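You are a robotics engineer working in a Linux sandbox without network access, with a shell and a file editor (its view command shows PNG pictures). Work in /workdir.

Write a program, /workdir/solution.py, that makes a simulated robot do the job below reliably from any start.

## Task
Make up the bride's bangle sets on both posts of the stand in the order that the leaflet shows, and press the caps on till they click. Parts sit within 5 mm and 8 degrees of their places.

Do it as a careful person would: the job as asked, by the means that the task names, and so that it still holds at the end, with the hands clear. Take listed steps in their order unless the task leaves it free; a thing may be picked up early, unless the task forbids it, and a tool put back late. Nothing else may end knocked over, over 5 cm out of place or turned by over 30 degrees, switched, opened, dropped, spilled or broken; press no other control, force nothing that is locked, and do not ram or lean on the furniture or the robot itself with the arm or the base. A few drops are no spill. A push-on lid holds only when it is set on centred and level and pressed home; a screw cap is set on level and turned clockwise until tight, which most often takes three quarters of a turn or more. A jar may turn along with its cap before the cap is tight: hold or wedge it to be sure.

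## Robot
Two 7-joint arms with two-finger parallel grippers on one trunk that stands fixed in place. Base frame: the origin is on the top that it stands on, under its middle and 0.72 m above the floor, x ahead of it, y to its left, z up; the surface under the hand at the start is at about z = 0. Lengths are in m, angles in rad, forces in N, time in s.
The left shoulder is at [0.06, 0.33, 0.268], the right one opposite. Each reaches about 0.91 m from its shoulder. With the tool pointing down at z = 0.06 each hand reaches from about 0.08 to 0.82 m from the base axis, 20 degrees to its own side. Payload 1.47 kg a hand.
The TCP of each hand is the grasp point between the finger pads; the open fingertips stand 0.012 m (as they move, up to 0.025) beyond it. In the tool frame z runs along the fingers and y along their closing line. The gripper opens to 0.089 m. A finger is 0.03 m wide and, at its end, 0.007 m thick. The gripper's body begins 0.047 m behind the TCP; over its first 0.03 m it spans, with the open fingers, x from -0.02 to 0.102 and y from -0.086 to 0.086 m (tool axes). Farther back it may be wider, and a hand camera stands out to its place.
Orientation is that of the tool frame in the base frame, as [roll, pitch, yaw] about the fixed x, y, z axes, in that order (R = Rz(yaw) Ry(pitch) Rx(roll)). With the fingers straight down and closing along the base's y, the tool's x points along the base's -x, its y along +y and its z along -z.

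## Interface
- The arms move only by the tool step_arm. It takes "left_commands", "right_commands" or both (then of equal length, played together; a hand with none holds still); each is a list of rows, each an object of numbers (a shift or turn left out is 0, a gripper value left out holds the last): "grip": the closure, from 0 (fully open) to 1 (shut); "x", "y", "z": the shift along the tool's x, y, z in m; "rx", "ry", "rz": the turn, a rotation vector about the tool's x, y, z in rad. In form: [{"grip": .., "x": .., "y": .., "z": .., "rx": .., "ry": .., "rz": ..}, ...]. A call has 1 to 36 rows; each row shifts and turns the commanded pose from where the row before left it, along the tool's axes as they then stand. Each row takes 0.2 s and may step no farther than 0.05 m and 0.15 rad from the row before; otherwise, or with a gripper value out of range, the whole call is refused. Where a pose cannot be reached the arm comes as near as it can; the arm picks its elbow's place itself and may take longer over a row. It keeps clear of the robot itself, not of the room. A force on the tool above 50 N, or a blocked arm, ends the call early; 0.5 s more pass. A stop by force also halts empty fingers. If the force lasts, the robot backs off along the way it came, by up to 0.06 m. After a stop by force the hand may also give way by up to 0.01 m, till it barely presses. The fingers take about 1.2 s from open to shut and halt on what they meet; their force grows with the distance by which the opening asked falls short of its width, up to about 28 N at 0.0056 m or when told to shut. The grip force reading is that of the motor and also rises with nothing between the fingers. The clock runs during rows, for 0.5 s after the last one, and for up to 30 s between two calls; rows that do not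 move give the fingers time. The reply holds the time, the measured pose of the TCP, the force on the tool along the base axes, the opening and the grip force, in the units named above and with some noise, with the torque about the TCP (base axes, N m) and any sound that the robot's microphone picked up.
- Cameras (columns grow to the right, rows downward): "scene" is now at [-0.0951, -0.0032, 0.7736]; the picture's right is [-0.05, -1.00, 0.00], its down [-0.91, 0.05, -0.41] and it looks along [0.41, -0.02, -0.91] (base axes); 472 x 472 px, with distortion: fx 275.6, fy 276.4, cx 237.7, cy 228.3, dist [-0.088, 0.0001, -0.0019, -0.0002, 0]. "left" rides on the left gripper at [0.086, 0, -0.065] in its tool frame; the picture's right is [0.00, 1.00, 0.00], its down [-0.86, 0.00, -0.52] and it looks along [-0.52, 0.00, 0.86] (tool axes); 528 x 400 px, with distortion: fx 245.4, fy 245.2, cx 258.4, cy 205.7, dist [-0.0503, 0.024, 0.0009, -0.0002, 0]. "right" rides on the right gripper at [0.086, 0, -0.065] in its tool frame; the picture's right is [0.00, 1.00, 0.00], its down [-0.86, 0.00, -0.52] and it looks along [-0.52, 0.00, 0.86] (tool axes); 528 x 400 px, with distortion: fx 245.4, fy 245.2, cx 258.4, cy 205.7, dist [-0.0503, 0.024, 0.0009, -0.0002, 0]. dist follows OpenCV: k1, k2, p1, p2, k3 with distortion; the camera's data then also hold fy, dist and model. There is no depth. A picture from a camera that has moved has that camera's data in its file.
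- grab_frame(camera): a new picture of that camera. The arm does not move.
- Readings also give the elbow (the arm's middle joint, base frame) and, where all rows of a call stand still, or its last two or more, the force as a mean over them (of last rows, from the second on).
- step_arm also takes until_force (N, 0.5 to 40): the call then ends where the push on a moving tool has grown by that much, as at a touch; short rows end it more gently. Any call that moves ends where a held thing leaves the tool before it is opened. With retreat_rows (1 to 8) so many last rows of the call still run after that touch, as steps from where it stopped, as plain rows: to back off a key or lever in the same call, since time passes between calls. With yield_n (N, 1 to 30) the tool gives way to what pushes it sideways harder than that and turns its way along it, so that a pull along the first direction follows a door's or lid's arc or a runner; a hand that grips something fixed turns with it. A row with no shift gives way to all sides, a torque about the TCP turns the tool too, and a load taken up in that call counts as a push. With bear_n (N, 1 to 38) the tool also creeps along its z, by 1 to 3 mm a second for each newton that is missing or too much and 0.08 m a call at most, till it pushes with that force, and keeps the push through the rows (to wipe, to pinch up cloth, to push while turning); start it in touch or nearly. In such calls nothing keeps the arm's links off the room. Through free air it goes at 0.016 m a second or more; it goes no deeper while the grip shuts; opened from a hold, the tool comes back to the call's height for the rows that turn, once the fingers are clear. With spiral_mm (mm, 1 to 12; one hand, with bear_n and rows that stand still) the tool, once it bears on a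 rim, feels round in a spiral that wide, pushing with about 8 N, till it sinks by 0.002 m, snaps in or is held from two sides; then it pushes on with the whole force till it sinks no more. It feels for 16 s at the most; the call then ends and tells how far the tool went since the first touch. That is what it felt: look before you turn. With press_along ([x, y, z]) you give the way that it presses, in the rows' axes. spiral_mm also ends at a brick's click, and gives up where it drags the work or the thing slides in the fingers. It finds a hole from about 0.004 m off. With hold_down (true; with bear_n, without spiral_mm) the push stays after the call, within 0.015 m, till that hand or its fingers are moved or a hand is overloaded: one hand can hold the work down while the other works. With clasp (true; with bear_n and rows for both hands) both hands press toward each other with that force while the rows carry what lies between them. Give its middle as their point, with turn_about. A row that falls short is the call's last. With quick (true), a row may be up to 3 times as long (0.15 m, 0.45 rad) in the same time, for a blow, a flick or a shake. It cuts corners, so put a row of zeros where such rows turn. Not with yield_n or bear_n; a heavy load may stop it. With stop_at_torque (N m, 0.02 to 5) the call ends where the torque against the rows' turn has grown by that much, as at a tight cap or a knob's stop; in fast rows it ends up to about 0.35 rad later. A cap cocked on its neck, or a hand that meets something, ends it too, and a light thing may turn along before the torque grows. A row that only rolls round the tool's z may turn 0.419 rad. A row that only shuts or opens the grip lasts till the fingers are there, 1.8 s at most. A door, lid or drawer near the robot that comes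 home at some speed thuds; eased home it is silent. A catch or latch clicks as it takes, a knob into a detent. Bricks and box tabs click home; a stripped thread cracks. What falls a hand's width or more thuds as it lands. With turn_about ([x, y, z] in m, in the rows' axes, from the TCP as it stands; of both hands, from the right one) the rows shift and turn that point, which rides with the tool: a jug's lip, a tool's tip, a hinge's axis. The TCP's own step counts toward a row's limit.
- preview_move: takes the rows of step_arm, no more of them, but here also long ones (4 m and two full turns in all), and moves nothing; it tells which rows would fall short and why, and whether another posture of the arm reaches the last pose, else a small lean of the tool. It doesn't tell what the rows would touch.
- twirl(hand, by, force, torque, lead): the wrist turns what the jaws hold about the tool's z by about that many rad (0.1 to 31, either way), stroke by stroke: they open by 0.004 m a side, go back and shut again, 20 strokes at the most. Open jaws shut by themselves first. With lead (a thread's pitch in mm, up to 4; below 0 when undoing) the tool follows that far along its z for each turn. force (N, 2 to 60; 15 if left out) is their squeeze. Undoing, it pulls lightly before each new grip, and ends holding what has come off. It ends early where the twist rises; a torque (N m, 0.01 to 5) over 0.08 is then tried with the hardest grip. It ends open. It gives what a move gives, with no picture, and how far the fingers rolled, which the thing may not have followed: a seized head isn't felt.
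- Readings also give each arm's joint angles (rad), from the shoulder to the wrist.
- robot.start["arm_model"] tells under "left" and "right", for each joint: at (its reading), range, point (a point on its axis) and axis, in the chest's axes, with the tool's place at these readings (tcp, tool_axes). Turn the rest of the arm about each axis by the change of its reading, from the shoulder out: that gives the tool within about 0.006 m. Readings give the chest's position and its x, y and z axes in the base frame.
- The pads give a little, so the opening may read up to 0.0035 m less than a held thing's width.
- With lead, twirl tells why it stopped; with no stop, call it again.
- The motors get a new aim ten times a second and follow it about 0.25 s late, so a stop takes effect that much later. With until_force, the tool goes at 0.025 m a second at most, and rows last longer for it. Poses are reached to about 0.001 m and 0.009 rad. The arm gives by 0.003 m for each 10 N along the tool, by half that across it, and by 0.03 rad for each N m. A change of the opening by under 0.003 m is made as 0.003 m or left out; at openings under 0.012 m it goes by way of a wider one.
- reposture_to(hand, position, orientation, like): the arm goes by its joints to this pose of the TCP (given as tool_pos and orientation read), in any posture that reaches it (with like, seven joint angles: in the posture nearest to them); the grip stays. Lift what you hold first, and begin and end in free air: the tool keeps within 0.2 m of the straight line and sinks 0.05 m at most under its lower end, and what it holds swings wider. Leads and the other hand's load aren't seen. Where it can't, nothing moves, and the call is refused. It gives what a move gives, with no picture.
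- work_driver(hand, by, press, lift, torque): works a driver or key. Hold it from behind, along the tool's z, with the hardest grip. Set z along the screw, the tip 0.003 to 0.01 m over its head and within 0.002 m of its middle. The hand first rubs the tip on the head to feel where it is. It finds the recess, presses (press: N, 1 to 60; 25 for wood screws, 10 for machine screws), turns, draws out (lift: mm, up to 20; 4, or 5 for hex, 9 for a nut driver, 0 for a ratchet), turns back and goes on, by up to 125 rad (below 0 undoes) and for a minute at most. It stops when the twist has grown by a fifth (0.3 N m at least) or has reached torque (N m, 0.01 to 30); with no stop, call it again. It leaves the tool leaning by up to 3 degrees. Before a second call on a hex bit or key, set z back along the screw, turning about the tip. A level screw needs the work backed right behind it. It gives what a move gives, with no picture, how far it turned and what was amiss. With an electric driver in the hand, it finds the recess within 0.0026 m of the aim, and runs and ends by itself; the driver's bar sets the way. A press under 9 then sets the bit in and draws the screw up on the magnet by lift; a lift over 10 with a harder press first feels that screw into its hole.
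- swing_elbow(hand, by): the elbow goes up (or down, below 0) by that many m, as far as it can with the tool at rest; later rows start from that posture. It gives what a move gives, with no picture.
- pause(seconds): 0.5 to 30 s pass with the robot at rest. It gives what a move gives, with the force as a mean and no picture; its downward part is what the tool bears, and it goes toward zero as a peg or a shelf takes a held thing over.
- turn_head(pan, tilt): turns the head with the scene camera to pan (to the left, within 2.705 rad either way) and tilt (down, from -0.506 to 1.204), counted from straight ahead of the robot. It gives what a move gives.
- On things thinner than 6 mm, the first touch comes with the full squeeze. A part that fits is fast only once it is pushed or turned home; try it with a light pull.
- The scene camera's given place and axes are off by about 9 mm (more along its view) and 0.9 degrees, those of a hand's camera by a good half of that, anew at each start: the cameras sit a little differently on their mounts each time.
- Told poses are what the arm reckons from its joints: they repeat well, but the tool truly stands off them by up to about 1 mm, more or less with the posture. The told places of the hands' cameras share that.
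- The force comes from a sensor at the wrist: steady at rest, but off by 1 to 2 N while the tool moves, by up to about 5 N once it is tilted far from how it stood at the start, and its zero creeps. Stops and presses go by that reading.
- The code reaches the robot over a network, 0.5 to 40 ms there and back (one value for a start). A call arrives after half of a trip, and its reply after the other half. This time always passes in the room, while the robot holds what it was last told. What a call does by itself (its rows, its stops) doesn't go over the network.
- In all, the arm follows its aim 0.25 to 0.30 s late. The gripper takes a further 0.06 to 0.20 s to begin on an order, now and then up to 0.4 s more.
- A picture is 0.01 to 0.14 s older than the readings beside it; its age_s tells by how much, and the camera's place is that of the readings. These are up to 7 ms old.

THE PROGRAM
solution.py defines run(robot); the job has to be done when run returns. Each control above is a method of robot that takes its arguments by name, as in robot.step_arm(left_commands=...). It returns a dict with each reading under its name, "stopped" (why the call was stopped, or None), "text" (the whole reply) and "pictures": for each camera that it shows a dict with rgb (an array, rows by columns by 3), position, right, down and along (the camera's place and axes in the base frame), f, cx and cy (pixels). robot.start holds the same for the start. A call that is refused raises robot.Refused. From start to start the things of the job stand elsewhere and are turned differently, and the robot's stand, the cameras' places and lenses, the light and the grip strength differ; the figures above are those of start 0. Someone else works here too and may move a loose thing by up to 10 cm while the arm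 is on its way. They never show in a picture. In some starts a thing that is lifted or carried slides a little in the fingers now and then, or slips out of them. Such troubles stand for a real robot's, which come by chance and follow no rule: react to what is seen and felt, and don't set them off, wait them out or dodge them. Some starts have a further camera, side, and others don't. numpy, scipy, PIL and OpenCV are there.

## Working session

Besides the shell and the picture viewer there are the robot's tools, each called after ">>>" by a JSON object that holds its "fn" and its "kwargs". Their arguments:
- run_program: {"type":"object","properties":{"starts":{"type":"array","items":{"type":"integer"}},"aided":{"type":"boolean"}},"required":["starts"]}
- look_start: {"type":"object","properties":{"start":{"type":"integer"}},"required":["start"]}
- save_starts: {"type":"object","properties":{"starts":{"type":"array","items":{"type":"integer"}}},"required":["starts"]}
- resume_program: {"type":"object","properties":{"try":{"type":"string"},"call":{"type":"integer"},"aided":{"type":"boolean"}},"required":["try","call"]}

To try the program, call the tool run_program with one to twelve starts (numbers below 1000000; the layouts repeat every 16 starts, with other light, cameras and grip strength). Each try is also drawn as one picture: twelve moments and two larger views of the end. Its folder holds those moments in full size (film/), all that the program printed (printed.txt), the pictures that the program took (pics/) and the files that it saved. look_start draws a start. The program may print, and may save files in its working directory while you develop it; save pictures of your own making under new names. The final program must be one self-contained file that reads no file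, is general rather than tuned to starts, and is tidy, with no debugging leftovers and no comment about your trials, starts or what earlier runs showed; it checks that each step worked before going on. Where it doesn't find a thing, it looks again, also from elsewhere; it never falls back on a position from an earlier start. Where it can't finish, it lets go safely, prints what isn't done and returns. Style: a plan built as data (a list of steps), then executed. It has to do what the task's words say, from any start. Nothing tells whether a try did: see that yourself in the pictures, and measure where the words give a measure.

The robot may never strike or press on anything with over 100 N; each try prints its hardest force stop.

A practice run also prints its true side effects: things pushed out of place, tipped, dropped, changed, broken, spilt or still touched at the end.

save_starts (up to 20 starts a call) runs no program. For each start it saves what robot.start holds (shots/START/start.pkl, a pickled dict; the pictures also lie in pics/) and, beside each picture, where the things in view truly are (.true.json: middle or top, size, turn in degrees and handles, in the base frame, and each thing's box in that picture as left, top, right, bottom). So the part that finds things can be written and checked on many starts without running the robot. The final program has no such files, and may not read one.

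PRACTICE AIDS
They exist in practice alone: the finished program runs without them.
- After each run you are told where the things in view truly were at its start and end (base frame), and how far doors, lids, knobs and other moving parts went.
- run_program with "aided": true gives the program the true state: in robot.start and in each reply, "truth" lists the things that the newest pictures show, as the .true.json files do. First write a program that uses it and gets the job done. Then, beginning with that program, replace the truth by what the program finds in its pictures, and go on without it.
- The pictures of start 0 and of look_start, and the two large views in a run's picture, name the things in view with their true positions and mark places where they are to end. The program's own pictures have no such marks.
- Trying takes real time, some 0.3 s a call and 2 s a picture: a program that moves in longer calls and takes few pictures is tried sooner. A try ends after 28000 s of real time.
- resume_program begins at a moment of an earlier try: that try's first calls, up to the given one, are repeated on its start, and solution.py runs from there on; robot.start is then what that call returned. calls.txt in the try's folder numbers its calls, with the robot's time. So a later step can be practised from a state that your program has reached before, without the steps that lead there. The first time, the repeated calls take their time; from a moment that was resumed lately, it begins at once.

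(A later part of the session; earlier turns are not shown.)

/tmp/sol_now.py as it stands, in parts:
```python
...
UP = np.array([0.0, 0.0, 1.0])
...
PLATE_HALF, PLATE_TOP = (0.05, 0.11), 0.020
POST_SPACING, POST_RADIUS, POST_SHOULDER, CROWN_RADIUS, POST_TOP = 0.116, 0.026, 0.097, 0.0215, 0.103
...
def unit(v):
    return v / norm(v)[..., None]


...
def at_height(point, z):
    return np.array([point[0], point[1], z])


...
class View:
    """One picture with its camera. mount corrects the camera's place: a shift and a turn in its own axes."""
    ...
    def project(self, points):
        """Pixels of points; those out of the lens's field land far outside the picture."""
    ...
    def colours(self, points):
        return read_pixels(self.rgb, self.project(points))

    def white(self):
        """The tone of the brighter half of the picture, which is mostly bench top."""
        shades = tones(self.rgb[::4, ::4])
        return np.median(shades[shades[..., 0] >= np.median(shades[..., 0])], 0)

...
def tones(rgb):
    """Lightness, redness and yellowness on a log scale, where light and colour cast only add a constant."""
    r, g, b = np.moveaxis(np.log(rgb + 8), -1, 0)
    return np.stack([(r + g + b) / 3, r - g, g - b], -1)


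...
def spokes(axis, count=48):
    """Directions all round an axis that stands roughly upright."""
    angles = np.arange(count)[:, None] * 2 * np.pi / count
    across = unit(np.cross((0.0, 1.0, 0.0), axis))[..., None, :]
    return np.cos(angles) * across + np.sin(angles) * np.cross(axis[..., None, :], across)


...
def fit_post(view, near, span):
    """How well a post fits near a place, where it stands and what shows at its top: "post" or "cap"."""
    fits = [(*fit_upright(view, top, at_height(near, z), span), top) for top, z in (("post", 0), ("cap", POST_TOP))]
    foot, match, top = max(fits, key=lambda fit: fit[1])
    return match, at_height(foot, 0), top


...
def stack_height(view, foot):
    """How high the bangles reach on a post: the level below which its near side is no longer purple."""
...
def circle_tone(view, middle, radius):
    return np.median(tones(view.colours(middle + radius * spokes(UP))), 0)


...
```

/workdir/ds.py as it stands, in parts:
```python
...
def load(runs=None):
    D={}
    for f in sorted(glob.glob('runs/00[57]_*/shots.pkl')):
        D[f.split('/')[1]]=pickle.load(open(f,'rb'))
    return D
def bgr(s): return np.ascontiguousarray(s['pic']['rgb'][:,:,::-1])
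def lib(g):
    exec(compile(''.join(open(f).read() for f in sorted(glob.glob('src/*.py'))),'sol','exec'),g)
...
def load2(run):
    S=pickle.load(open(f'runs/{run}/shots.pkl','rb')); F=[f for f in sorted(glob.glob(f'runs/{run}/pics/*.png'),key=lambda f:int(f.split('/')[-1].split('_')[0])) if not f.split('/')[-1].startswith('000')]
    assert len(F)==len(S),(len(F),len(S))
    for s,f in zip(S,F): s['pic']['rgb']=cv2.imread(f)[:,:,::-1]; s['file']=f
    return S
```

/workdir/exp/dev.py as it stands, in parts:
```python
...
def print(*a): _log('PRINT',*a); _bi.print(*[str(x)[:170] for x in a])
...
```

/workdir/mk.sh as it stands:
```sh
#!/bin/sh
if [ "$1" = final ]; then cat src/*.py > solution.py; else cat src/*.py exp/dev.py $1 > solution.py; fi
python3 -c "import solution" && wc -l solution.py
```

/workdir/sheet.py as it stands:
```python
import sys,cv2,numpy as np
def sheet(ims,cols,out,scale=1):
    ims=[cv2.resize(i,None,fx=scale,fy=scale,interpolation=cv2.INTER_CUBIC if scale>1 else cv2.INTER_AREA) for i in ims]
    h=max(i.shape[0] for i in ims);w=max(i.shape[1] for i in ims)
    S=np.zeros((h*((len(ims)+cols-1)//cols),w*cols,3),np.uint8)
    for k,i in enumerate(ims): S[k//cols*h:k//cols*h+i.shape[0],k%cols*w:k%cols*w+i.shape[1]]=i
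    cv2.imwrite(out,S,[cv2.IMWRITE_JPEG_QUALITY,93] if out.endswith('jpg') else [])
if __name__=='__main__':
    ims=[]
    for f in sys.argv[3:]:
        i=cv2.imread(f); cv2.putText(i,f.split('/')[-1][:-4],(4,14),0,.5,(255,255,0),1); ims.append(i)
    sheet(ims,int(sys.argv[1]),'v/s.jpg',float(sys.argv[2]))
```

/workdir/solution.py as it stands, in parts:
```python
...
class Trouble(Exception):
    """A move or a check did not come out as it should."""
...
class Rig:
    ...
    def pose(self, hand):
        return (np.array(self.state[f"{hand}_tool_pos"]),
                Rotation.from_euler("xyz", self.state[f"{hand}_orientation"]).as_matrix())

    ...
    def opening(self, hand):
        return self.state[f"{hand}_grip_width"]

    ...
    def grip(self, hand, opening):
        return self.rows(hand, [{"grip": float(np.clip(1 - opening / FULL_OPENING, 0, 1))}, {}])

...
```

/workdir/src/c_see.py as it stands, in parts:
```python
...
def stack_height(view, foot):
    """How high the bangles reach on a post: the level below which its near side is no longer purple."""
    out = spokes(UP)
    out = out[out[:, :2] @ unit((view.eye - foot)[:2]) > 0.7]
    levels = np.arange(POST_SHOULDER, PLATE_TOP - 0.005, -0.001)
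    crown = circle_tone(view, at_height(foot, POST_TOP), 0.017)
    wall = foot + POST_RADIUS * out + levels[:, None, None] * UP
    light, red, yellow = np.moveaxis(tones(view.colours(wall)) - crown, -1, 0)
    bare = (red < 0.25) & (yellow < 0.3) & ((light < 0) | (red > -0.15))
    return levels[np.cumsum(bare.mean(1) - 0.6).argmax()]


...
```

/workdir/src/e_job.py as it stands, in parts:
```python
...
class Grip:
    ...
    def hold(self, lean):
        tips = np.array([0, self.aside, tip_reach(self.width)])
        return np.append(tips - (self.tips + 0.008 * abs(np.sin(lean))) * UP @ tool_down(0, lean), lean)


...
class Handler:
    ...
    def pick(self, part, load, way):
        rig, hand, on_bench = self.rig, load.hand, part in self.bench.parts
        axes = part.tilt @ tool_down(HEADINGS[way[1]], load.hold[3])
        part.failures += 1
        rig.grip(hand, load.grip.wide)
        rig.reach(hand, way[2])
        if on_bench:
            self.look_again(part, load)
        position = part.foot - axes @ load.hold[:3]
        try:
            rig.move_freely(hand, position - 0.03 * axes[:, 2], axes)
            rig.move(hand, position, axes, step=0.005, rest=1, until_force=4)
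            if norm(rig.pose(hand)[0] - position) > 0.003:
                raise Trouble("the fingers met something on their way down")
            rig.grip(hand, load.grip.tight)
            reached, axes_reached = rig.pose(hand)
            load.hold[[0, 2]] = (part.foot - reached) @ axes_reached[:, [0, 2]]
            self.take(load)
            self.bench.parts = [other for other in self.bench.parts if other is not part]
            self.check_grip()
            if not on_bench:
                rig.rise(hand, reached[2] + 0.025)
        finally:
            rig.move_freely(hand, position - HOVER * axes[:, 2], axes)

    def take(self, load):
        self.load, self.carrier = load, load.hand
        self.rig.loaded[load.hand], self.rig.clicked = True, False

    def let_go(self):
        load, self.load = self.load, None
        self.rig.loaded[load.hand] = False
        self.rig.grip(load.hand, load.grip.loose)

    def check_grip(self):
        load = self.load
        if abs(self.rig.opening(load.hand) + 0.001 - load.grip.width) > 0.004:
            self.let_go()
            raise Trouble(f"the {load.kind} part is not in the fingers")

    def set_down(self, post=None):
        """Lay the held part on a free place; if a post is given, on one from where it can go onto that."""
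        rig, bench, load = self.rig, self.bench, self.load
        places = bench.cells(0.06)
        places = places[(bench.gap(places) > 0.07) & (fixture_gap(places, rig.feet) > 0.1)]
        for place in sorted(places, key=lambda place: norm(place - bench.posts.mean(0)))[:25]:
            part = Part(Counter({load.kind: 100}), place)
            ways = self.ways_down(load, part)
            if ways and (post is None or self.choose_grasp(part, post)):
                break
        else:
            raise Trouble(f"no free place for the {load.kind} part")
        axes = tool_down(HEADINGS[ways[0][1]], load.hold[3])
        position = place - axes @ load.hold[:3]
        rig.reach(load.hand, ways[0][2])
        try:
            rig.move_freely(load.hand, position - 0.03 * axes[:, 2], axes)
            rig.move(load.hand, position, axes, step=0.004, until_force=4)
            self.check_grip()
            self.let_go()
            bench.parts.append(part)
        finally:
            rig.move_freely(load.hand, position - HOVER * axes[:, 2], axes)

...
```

```bash
cd /workdir && for f in runs/018_start*/log.txt; do echo $f $(grep stack_height $f | head -2 | awk '{print $4}'); done; cat exp/dev.py | head -70; cat ds.py
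```

```text
runs/018_start112/log.txt 0.036 0.036
runs/018_start114/log.txt 0.037 0.040
runs/018_start116/log.txt 0.035 0.038
runs/018_start118/log.txt 0.039 0.038
runs/018_start119/log.txt 0.035 0.037
runs/018_start120/log.txt 0.039 0.039
runs/018_start121/log.txt 0.039 0.039
runs/018_start122/log.txt 0.039 0.066
runs/018_start123/log.txt 0.050 0.037
runs/018_start124/log.txt 0.039 0.038
runs/018_start125/log.txt 0.039 0.037
runs/018_start127/log.txt 0.037 0.038


# ======== development wrapper
import pickle as _pk,time as _tm,traceback as _tb,builtins as _bi
np.set_printoptions(precision=4,suppress=True,linewidth=200)
_shots=[];_J=[];_t0=_tm.time();_f=[]
def _log(*a):
    _bi.print('%6.1f %4.0f'%(_J[0].state['time_s'] if _J else 0,_tm.time()-_t0),*a,file=_f[0],flush=True)
def print(*a): _log('PRINT',*a); _bi.print(*[str(x)[:170] for x in a])
def _wrap(owner,name,fmt):
    g=owner if isinstance(owner,dict) else None; f=g[name] if g else getattr(owner,name)
    def w(*a,**k):
        r=f(*a,**k); s=fmt(r,*a,**k)
        if s is not None: _log(name,*s)
        return r
    if g: g[name]=w
    else: setattr(owner,name,w)
def _look(self,camera):
    r=self.robot.grab_frame(camera=camera);p=dict(r['pictures'][camera]);who=[f.name for f in _tb.extract_stack()[:-1] if f.name!='w'][-3:]
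    v=View(p,self.mounts.get(camera,np.zeros(6)));p.pop('rgb');b=self.bench
    _shots.append(dict(tag=who,hand=camera,pic=p,truth=r.get('truth'),mount=self.mounts.get(camera),posts=b.posts,leaflet=b.leaflet,stacks=[list(s) for s in b.stacks],state={k:v for k,v in self.state.items() if k not in('pictures','truth','text')}));_log('look',len(_shots)-1,camera,who[-2:]);return v
Rig.look=_look
G=globals()
_wrap(Rig,'__init__',lambda r,s,*a:_J.append(s))
_wrap(Rig,'call',lambda r,s,c,**k:(c,r,s.state.get('heard'),[s.force(h) for h in HANDS],[s.opening(h) for h in HANDS],[s.pose(h)[0] for h in HANDS]) if r or s.state.get('heard') else None)
_wrap(Rig,'move',lambda r,s,h,p,*a,**k:(h,'off',((s.pose(h)[0]-p)@s.pose(h)[1]*1e3).round(1),'F',s.force(h)) if 'until_force' in k else None)
_wrap(G,'spot_posts',lambda r,v:(r[0],None if r[1] is None else r[1].mean(0)))
_wrap(G,'calibrate',lambda r,*a:(r[0]*1e3,r[1].ravel()))
_wrap(G,'fit_leaflet',lambda r,*a:r)
_wrap(G,'stack_height',lambda r,*a:('%.3f'%r,[round(_J[0].bench.stack_top(p),3) for p in(0,1)]))
_wrap(G,'fit_held',lambda r,v,k,t,h:(k,'%.2f'%r[1],((r[0]-h)*1e3).round(1)))
_wrap(G,'fit_post',lambda r,v,n,sp:(int(norm(_J[0].bench.posts-n).argmin()),r[2],'%.2f'%r[0],r[1][:2],((r[1]-n)*1e3).round(1)[:2]))
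_wrap(Scout,'look_for_parts',lambda r,s,h,*a:(dict(Counter(p.kind for p in s.bench.parts)),len(s.doubtful)))
_wrap(Handler,'choose_grasp',lambda r,s,p,post=None:(p.kind,p.foot,post,r and (r[0].hand,r[0].grip.aside,float(r[0].hold[3]),round(float(r[1][0]),1))))
_run=run
def run(robot):
    _f.append(open('log.txt','w'))
    try: _run(robot)
    finally: _pk.dump(_shots,open('shots.pkl','wb'))

_rep=Rig.reposture
def _rep2(s,h,q,*a):
    q0=s.joints(h)
    try: return _rep(s,h,q,*a)
    except Trouble as t: _log('REPOSTURE',h,a,q0.round(2),q.round(2),s.joints(h).round(2),s.joints(other_hand(h)).round(2),t); raise
Rig.reposture=_rep2
_wrap(G,'fit_stray',lambda r,v,k,p,P:(k,len(v),r and ((r.foot+HEIGHT[k]/2*r.tilt[:,2]-P.mean(0)).round(3),round(np.degrees(np.arccos(r.tilt[2,2]))))))
_trav=Rig.travel
def _trav2(s,h,q):
    try: return _trav(s,h,q)
    except Trouble as t:
        if 'no clear' in str(t): _pk.dump(dict(h=h,q=q,state={k:v for k,v in s.state.items() if k not in('pictures','truth','text')},loaded=s.loaded,bench={k:([(p.kind,p.foot) for p in v] if k=='parts' else v) for k,v in vars(s.bench).items()}),open('noroute%d.pkl'%s.state['time_s'],'wb'))
        raise
Rig.travel=_trav2
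import pickle,glob,numpy as np,cv2
from sheet import sheet
def load(runs=None):
    D={}
    for f in sorted(glob.glob('runs/00[57]_*/shots.pkl')):
        D[f.split('/')[1]]=pickle.load(open(f,'rb'))
    return D
def bgr(s): return np.ascontiguousarray(s['pic']['rgb'][:,:,::-1])
def lib(g):
    exec(compile(''.join(open(f).read() for f in sorted(glob.glob('src/*.py'))),'sol','exec'),g)
STAND={0:-.015,1:-.015,2:-.015,3:-.015,13:-.015,4:-.115,5:-.115,6:-.115,8:-.115,12:-.115,10:.085,11:.085,14:.085,7:-.615,9:-.515,15:-.465}
def stand(n): l=n%16; return np.array([.225 if l==15 else .275,STAND[l],0])
def num(k): return int(k.split('start')[1])
np.set_printoptions(precision=2,suppress=True,linewidth=170)
def crop(g,view,kind,foot,axis=None,size=260,text='',pad=1.5,draw=True):
    axis=g['UP'] if axis is None else axis
    out=g['spokes'](axis,40); P=[]
    for r,h,side in g['rims'](kind):
        p=foot+h*axis+r*out; f=((view.eye-p)*out).sum(-1)*side>=0; P.append(view.project(p[f]))
    P=np.vstack(P); c=(P.min(0)+P.max(0))/2; w=(P.max(0)-P.min(0)).max()*pad; z=size/w
    M=np.array([[z,0,size/2-c[0]*z],[0,z,size/2-c[1]*z]])
    im=cv2.warpAffine(view.rgb[:,:,::-1].astype(np.uint8),M,(size,size),flags=cv2.INTER_CUBIC)
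    if draw:
      for p in P: cv2.circle(im,tuple(np.round((M[:,:2]@p+M[:,2])*16).astype(int).tolist()),12,(255,255,0),-1,cv2.LINE_AA,4)
    cv2.putText(im,text,(2,12),0,.42,(0,0,0),3);cv2.putText(im,text,(2,12),0,.42,(255,255,255),1); return im
def load2(run):
    S=pickle.load(open(f'runs/{run}/shots.pkl','rb')); F=[f for f in sorted(glob.glob(f'runs/{run}/pics/*.png'),key=lambda f:int(f.split('/')[-1].split('_')[0])) if not f.split('/')[-1].startswith('000')]
    assert len(F)==len(S),(len(F),len(S))
    for s,f in zip(S,F): s['pic']['rgb']=cv2.imread(f)[:,:,::-1]; s['file']=f
    return S
```

```bash
cd /workdir && cat > t29.py <<'E'
from ds import *
lib(globals())
ims=[]
for run,k in (('018_start122',1),('018_start123',0),('018_start122',0),('018_start123',1)):
    S=[s for s in load2(run) if 'bangle_is_on' in s['tag'] or 'look_at_stack' in s['tag']]
    s=S[k]; v=View(s['pic'],s['mount']); foot=fit_post(v,s['posts'][k],.008)[1]
    c=v.project(foot+.06*UP); im=cv2.getRectSubPix(bgr(s),(130,170),tuple(c)); im=cv2.resize(im,None,fx=2.7,fy=2.7,interpolation=cv2.INTER_CUBIC)
    ims.append(im)
    out = spokes(UP); out = out[out[:, :2] @ unit((v.eye - foot)[:2]) > 0.7]
    levels = np.arange(POST_SHOULDER, PLATE_TOP - 0.005, -0.006)
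    crown = circle_tone(v, at_height(foot, POST_TOP), 0.017)
    T=np.median(tones(v.colours(foot + POST_RADIUS * out + levels[:, None, None] * UP)) - crown,1)
    print(run,k,stack_height(v,foot),crown); print(np.vstack([levels*10,T.T]))
sheet(ims,4,'v/s.jpg')
E
python3 t29.py
```

```text
018_start122 1 0.06599999999999998 [3.73 0.52 0.02]
[[ 0.97  0.91  0.85  0.79  0.73  0.67  0.61  0.55  0.49  0.43  0.37  0.31  0.25  0.19]
 [-0.2  -0.15 -0.12 -0.03 -0.01 -0.02  0.05  0.1   0.06 -0.13 -0.46 -0.23  0.5   0.26]
 [-0.02 -0.04 -0.06 -0.1  -0.12 -0.12 -0.16 -0.18 -0.19 -0.2  -0.14 -0.04 -0.1  -0.01]
 [ 0.01  0.03  0.01  0.03  0.04  0.06  0.08  0.09  0.07  0.06  0.26  1.17  0.93  1.  ]]
018_start123 0 0.04999999999999996 [3.32 0.52 0.02]
[[ 0.97  0.91  0.85  0.79  0.73  0.67  0.61  0.55  0.49  0.43  0.37  0.31  0.25  0.19]
 [ 0.19  0.2   0.23  0.27  0.33  0.36  0.39  0.38  0.36  0.29  0.22  0.38  0.64  0.47]
 [ 0.03  0.02  0.01 -0.03 -0.05 -0.07 -0.09 -0.11 -0.14 -0.19 -0.05  0.01  0.    0.05]
 [-0.04 -0.03 -0.02  0.01  0.03  0.04  0.05  0.06  0.07  0.08  0.44  1.18  1.06  1.07]]
018_start122 0 0.03899999999999995 [ 3.92  0.47 -0.03]
[[ 0.97  0.91  0.85  0.79  0.73  0.67  0.61  0.55  0.49  0.43  0.37  0.31  0.25  0.19]
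 [-0.24 -0.23 -0.14 -0.14 -0.06 -0.03 -0.01 -0.01 -0.05 -0.26 -0.53  0.22  0.35 -0.01]
 [ 0.01 -0.01 -0.07 -0.08 -0.08 -0.1  -0.12 -0.16 -0.18 -0.23 -0.09 -0.09 -0.07  0.1 ]
 [-0.    0.01  0.03  0.04  0.06  0.07  0.07  0.09  0.09  0.08  0.44  0.94  1.07  1.06]]
018_start123 1 0.03699999999999995 [4.11 0.48 0.  ]
[[ 0.97  0.91  0.85  0.79  0.73  0.67  0.61  0.55  0.49  0.43  0.37  0.31  0.25  0.19]
 [-0.86 -0.89 -0.83 -0.78 -0.75 -0.71 -0.67 -0.64 -0.66 -0.84 -1.41 -0.23 -0.09 -0.59]
 [ 0.19  0.13  0.09  0.08  0.07  0.04  0.03 -0.01 -0.03 -0.06 -0.03  0.01 -0.04  0.07]
 [-0.02  0.05  0.07  0.06  0.1   0.1   0.11  0.13  0.14  0.15  0.24  0.98  1.13  1.22]]
```

View /workdir/v/s.jpg

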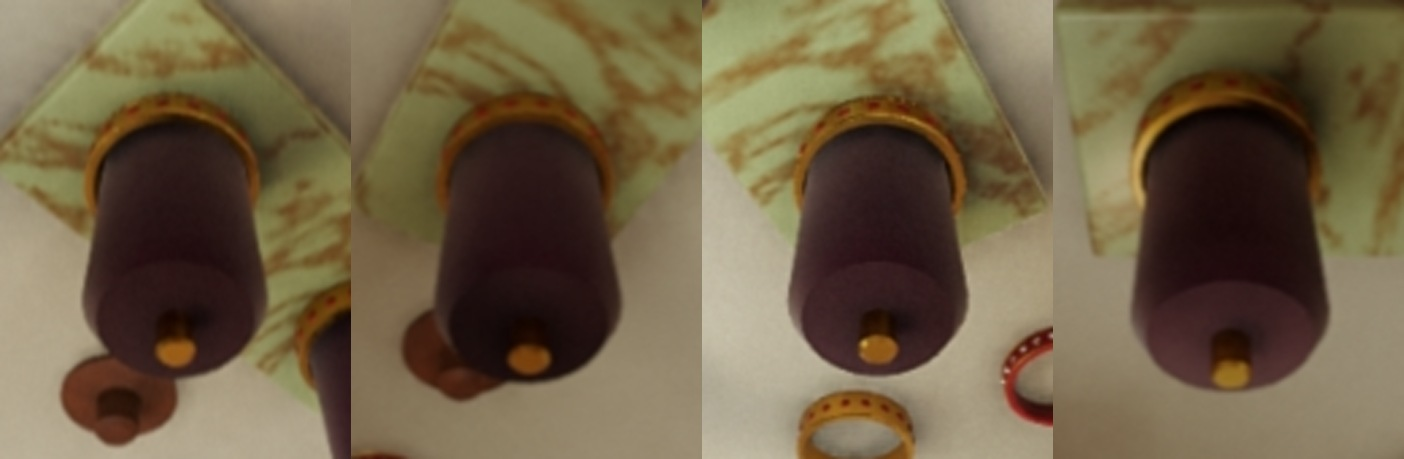

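```bash
cd /workdir && cat > t30.py <<'E'
from ds import *
import os
lib(globals())
D=[]
for d in sorted(glob.glob('runs/01[48]_start*')+glob.glob('runs/01[0-3]_start*')):
    run=d.split('/')[1]
    if not os.path.exists(d+'/shots.pkl'): continue
    try: S=load2(run)
    except Exception as e: print(run,'skip'); continue
    for s in S:
        if 'look_at_stack' not in s['tag'] or 'cap_is_on' in s['tag']: continue
        st=s['stacks']; k=0 if len(st[0])==len(st[1]) else 1; layer=len(st[k])
        if layer>5: continue
        v=View(s['pic'],s['mount']); m,foot,_=fit_post(v,s['posts'][k],.008)
        out = spokes(UP); out = out[out[:, :2] @ unit((v.eye - foot)[:2]) > 0.7]
        levels = np.arange(POST_SHOULDER, PLATE_TOP - 0.005, -0.001)
        crown = circle_tone(v, at_height(foot, POST_TOP), 0.017)
        T=tones(v.colours(foot + POST_RADIUS * out + levels[:, None, None] * UP)) - crown
        D.append((run,k,layer,T,crown,v.white(),s['file']))
pickle.dump(D,open('stack.pkl','wb')); print(len(D))
E
python3 t30.py; cat > t31.py <<'E'
import pickle,numpy as np,cv2
np.set_printoptions(precision=2,suppress=True,linewidth=170)
D=pickle.load(open('stack.pkl','rb'))
H=[.016,.012,.012,.012,.012,.016]; tops=np.minimum(.02+np.cumsum(H),.097); levels=np.arange(.097,.015,-.001)
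W=np.vstack([np.median(T,1)[levels>tops[l]+.006] for r,k,l,T,*_ in D if l<5])
P=np.vstack([np.median(T,1)[(levels<tops[l]-.003)&(levels>tops[l]-.011)] for r,k,l,T,*_ in D if l==3])
im=np.full((500,1500,3),255,np.uint8)
for n,(a,b) in enumerate(((0,1),(2,1),(0,2))):
    sc={0:(130,250),1:(450,350),2:(450,120)}
    for X,c in((W,(160,0,160)),(P,(0,160,0))):
        for x in X: cv2.circle(im,(int(n*500+x[a]*sc[a][0]+sc[a][1]),int(500-x[b]*sc[b][0]-sc[b][1])),1,c,-1)
    for t in np.arange(-2,2,.1 if a else .5): 
        u=int(t*sc[a][0]+sc[a][1])
        if 0<u<470: cv2.putText(im,'%.1f'%t,(n*500+u-8,495),0,.35,0)
    for t in np.arange(-1,1,.1): cv2.putText(im,'%.1f'%t,(n*500,int(503-t*sc[b][0]-sc[b][1])),0,.35,0)
    cv2.putText(im,'x=%s y=%s'%('lry'[a],'lry'[b]),(n*500+50,20),0,.6,0)
cv2.imwrite('v/s.jpg',im)
E
python3 t31.py
```

```text
300
```

View /workdir/v/s.jpg

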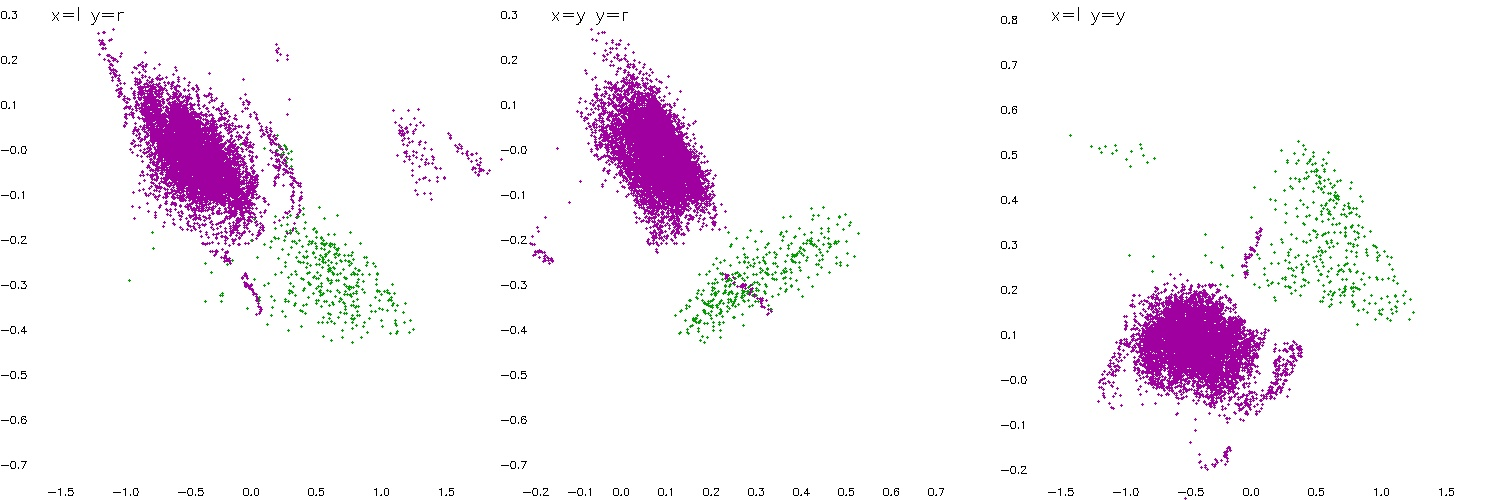

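```bash
cd /workdir && cat > t32.py <<'E'
import pickle,numpy as np,cv2
from sheet import sheet
D=pickle.load(open('stack.pkl','rb'))
H=[.016,.012,.012,.012,.012,.016]; tops=np.minimum(.02+np.cumsum(H),.097); levels=np.arange(.097,.015,-.001)
rules={'old':lambda l,r,y:(r<.25)&(y<.3)&((l<0)|(r>-.15)),
 'a':lambda l,r,y:(r<.25)&(y<.3)&(y-r+.15*l<.42),
 'b':lambda l,r,y:(r<.25)&(y<.3)&(y-r+.2*l<.42),
 'c':lambda l,r,y:(r<.3)&(y<.3)&(y-r+.15*l<.42),
 'd':lambda l,r,y:(r+.1*l<.22)&(y<.3)&(y-r+.15*l<.42)}
for n,f in rules.items():
    E=[[] for _ in H]; bad=[]
    for run,k,l,T,c,w,file in D:
        e=round((levels[np.cumsum(f(*np.moveaxis(T,-1,0)).mean(1)-.6).argmax()]-tops[l])*1e3)
        if abs(e)>5: bad.append((file,l,e))
        else: E[l].append(e)
    print(n,[(min(e),max(e)) for e in E],[(b[0][5:],b[1],b[2]) for b in bad])
ims=[]
for f,l,e in bad[:8]:
    im=cv2.resize(cv2.imread(f),(352,266)); cv2.putText(im,f[5:]+' %d %d'%(l,e),(4,16),0,.45,(0,0,255),1); ims.append(im)
if ims: sheet(ims,4,'v/s.jpg')
E
python3 t32.py
```

```text
old [(-2, 4), (-1, 3), (-2, 3), (-4, 5), (0, 3), (0, 0)] [('013_start1/pics/096_left.png', 0, -12), ('013_start1/pics/122_left.png', 1, -32), ('013_start11/pics/092_right.png', 0, 54), ('013_start11/pics/121_right.png', 1, -25), ('013_start6/pics/104_right.png', 0, -10), ('013_start6/pics/130_right.png', 1, -32), ('013_start9/pics/084_right.png', 0, -10), ('013_start9/pics/110_right.png', 1, -25), ('014_start101/pics/092_right.png', 0, 11), ('014_start106/pics/299_right.png', 4, 6), ('014_start106/pics/321_left.png', 4, 7), ('018_start122/pics/125_left.png', 0, 30), ('018_start123/pics/101_right.png', 0, 14)]
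a [(-2, 4), (-1, 3), (-1, 3), (-2, 5), (0, 3), (0, 0)] [('013_start1/pics/096_left.png', 0, -12), ('013_start1/pics/122_left.png', 1, -31), ('013_start11/pics/092_right.png', 0, 61), ('013_start11/pics/121_right.png', 1, -25), ('013_start6/pics/104_right.png', 0, -10), ('013_start6/pics/130_right.png', 1, -32), ('013_start9/pics/084_right.png', 0, -10), ('013_start9/pics/110_right.png', 1, -24), ('014_start106/pics/299_right.png', 4, 6), ('014_start106/pics/321_left.png', 4, 7)]
b [(-2, 4), (-1, 3), (-2, 3), (-3, 5), (0, 3), (0, 0)] [('013_start1/pics/096_left.png', 0, -12), ('013_start1/pics/122_left.png', 1, -32), ('013_start11/pics/092_right.png', 0, 61), ('013_start11/pics/121_right.png', 1, -25), ('013_start6/pics/104_right.png', 0, -10), ('013_start6/pics/130_right.png', 1, -32), ('013_start9/pics/084_right.png', 0, -10), ('013_start9/pics/110_right.png', 1, -25), ('014_start106/pics/299_right.png', 4, 6), ('014_start106/pics/321_left.png', 4, 7)]
c [(-3, 4), (-1, 3), (-1, 3), (-2, 5), (0, 5), (0, 0)] [('013_start1/pics/096_left.png', 0, -12), ('013_start1/pics/122_left.png', 1, -31), ('013_start11/pics/092_right.png', 0, 61), ('013_start11/pics/121_right.png', 1, -25), ('013_start6/pics/104_right.png', 0, -10), ('013_start6/pics/130_right.png', 1, -32), ('013_start9/pics/084_right.png', 0, -10), ('013_start9/pics/110_right.png', 1, -24), ('014_start106/pics/321_left.png', 4, 6)]
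d [(-3, 4), (-1, 3), (-1, 3), (-2, 5), (0, 5), (0, 0)] [('013_start1/pics/096_left.png', 0, 61), ('013_start1/pics/122_left.png', 1, -31), ('013_start11/pics/092_right.png', 0, 61), ('013_start11/pics/121_right.png', 1, -25), ('013_start6/pics/104_right.png', 0, -10), ('013_start6/pics/130_right.png', 1, -32), ('013_start9/pics/084_right.png', 0, -10), ('013_start9/pics/110_right.png', 1, -24), ('014_start106/pics/321_left.png', 4, 6)]
```

View /workdir/v/s.jpg

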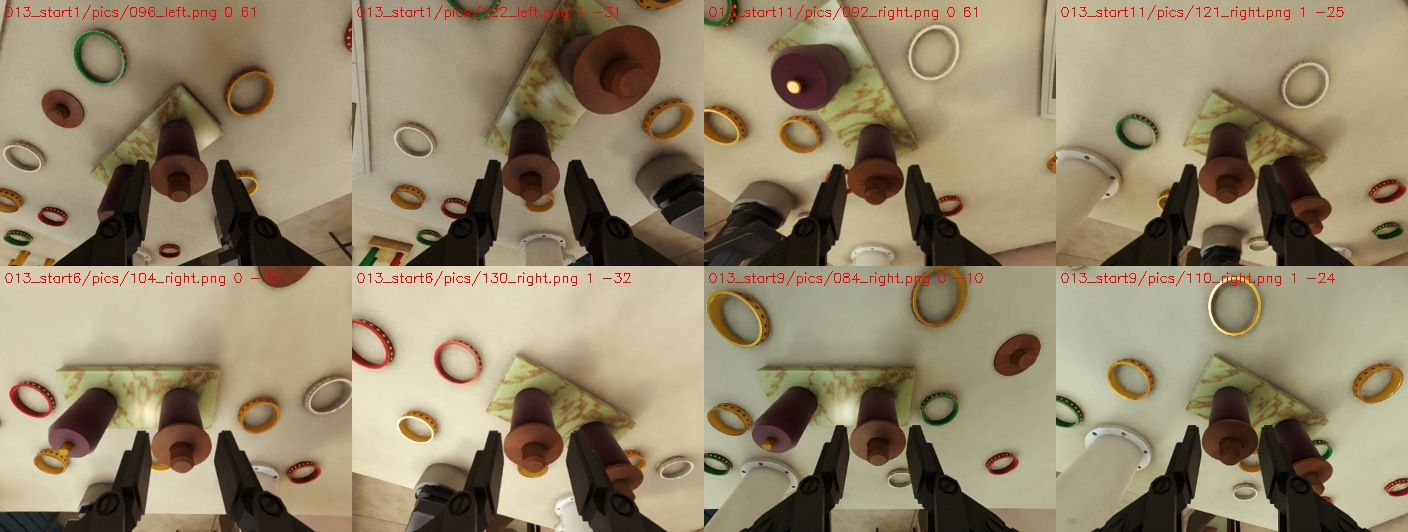

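```bash
cd /workdir && cp -r src src_021 && python3 - <<'E'
def rep(f,a,b):
    s=open(f).read(); assert s.count(a)==1,(f,a,s.count(a)); open(f,'w').write(s.replace(a,b))
rep('src/c_see.py',"(yellow < 0.3) & ((light < 0) | (red > -0.15))","(yellow < 0.3) & (yellow - red + 0.15 * light < 0.42)")
rep('src/e_job.py','''            reached, axes_reached = rig.pose(hand)
            load.hold[[0, 2]] = (part.foot - reached) @ axes_reached[:, [0, 2]]
            self.take(load)
            self.bench.parts = [other for other in self.bench.parts if other is not part]
            self.check_grip()
''','''            self.bench.parts = [other for other in self.bench.parts if other is not part]
            if not self.holds(load):
                rig.grip(hand, load.grip.loose)
                raise Trouble(f"the fingers missed the {load.kind} part")
            reached, axes_reached = rig.pose(hand)
            load.hold[[0, 2]] = (part.foot - reached) @ axes_reached[:, [0, 2]]
            self.take(load)
''')
rep('src/e_job.py','''    def check_grip(self):
        load = self.load
        if abs(self.rig.opening(load.hand) + 0.001 - load.grip.width) > 0.004:
            self.let_go()
            raise Trouble(f"the {load.kind} part is not in the fingers")
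''','''    def holds(self, load):
        return abs(self.rig.opening(load.hand) + 0.001 - load.grip.width) <= 0.004

    def check_grip(self):
        load = self.load
        if not self.holds(load):
            self.let_go()
            raise Trouble(f"the {load.kind} part has left the fingers")
''')
rep('src/e_job.py','''            bench.parts.append(part)
        finally:''','''            bench.parts.append(part)
            self.carrier = None
        finally:''')
E
./mk.sh final && diff /tmp/final_021.py solution.py; awk 'length>120' solution.py | wc -l; python3 -m pyflakes solution.py 2>&1 | head
```

```text
1589 solution.py
533c533
<     bare = (red < 0.25) & (yellow < 0.3) & ((light < 0) | (red > -0.15))
---
>     bare = (red < 0.25) & (yellow < 0.3) & (yellow - red + 0.15 * light < 0.42)
1343a1344,1347
>             self.bench.parts = [other for other in self.bench.parts if other is not part]
>             if not self.holds(load):
>                 rig.grip(hand, load.grip.loose)
>                 raise Trouble(f"the fingers missed the {load.kind} part")
1347,1348d1350
<             self.bench.parts = [other for other in self.bench.parts if other is not part]
<             self.check_grip()
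1362a1365,1367
>     def holds(self, load):
>         return abs(self.rig.opening(load.hand) + 0.001 - load.grip.width) <= 0.004
> 
1365c1370
<         if abs(self.rig.opening(load.hand) + 0.001 - load.grip.width) > 0.004:
---
>         if not self.holds(load):
1367c1372
<             raise Trouble(f"the {load.kind} part is not in the fingers")
---
>             raise Trouble(f"the {load.kind} part has left the fingers")
1389a1395
>             self.carrier = None
0
python3.13: No module named pyflakes
```

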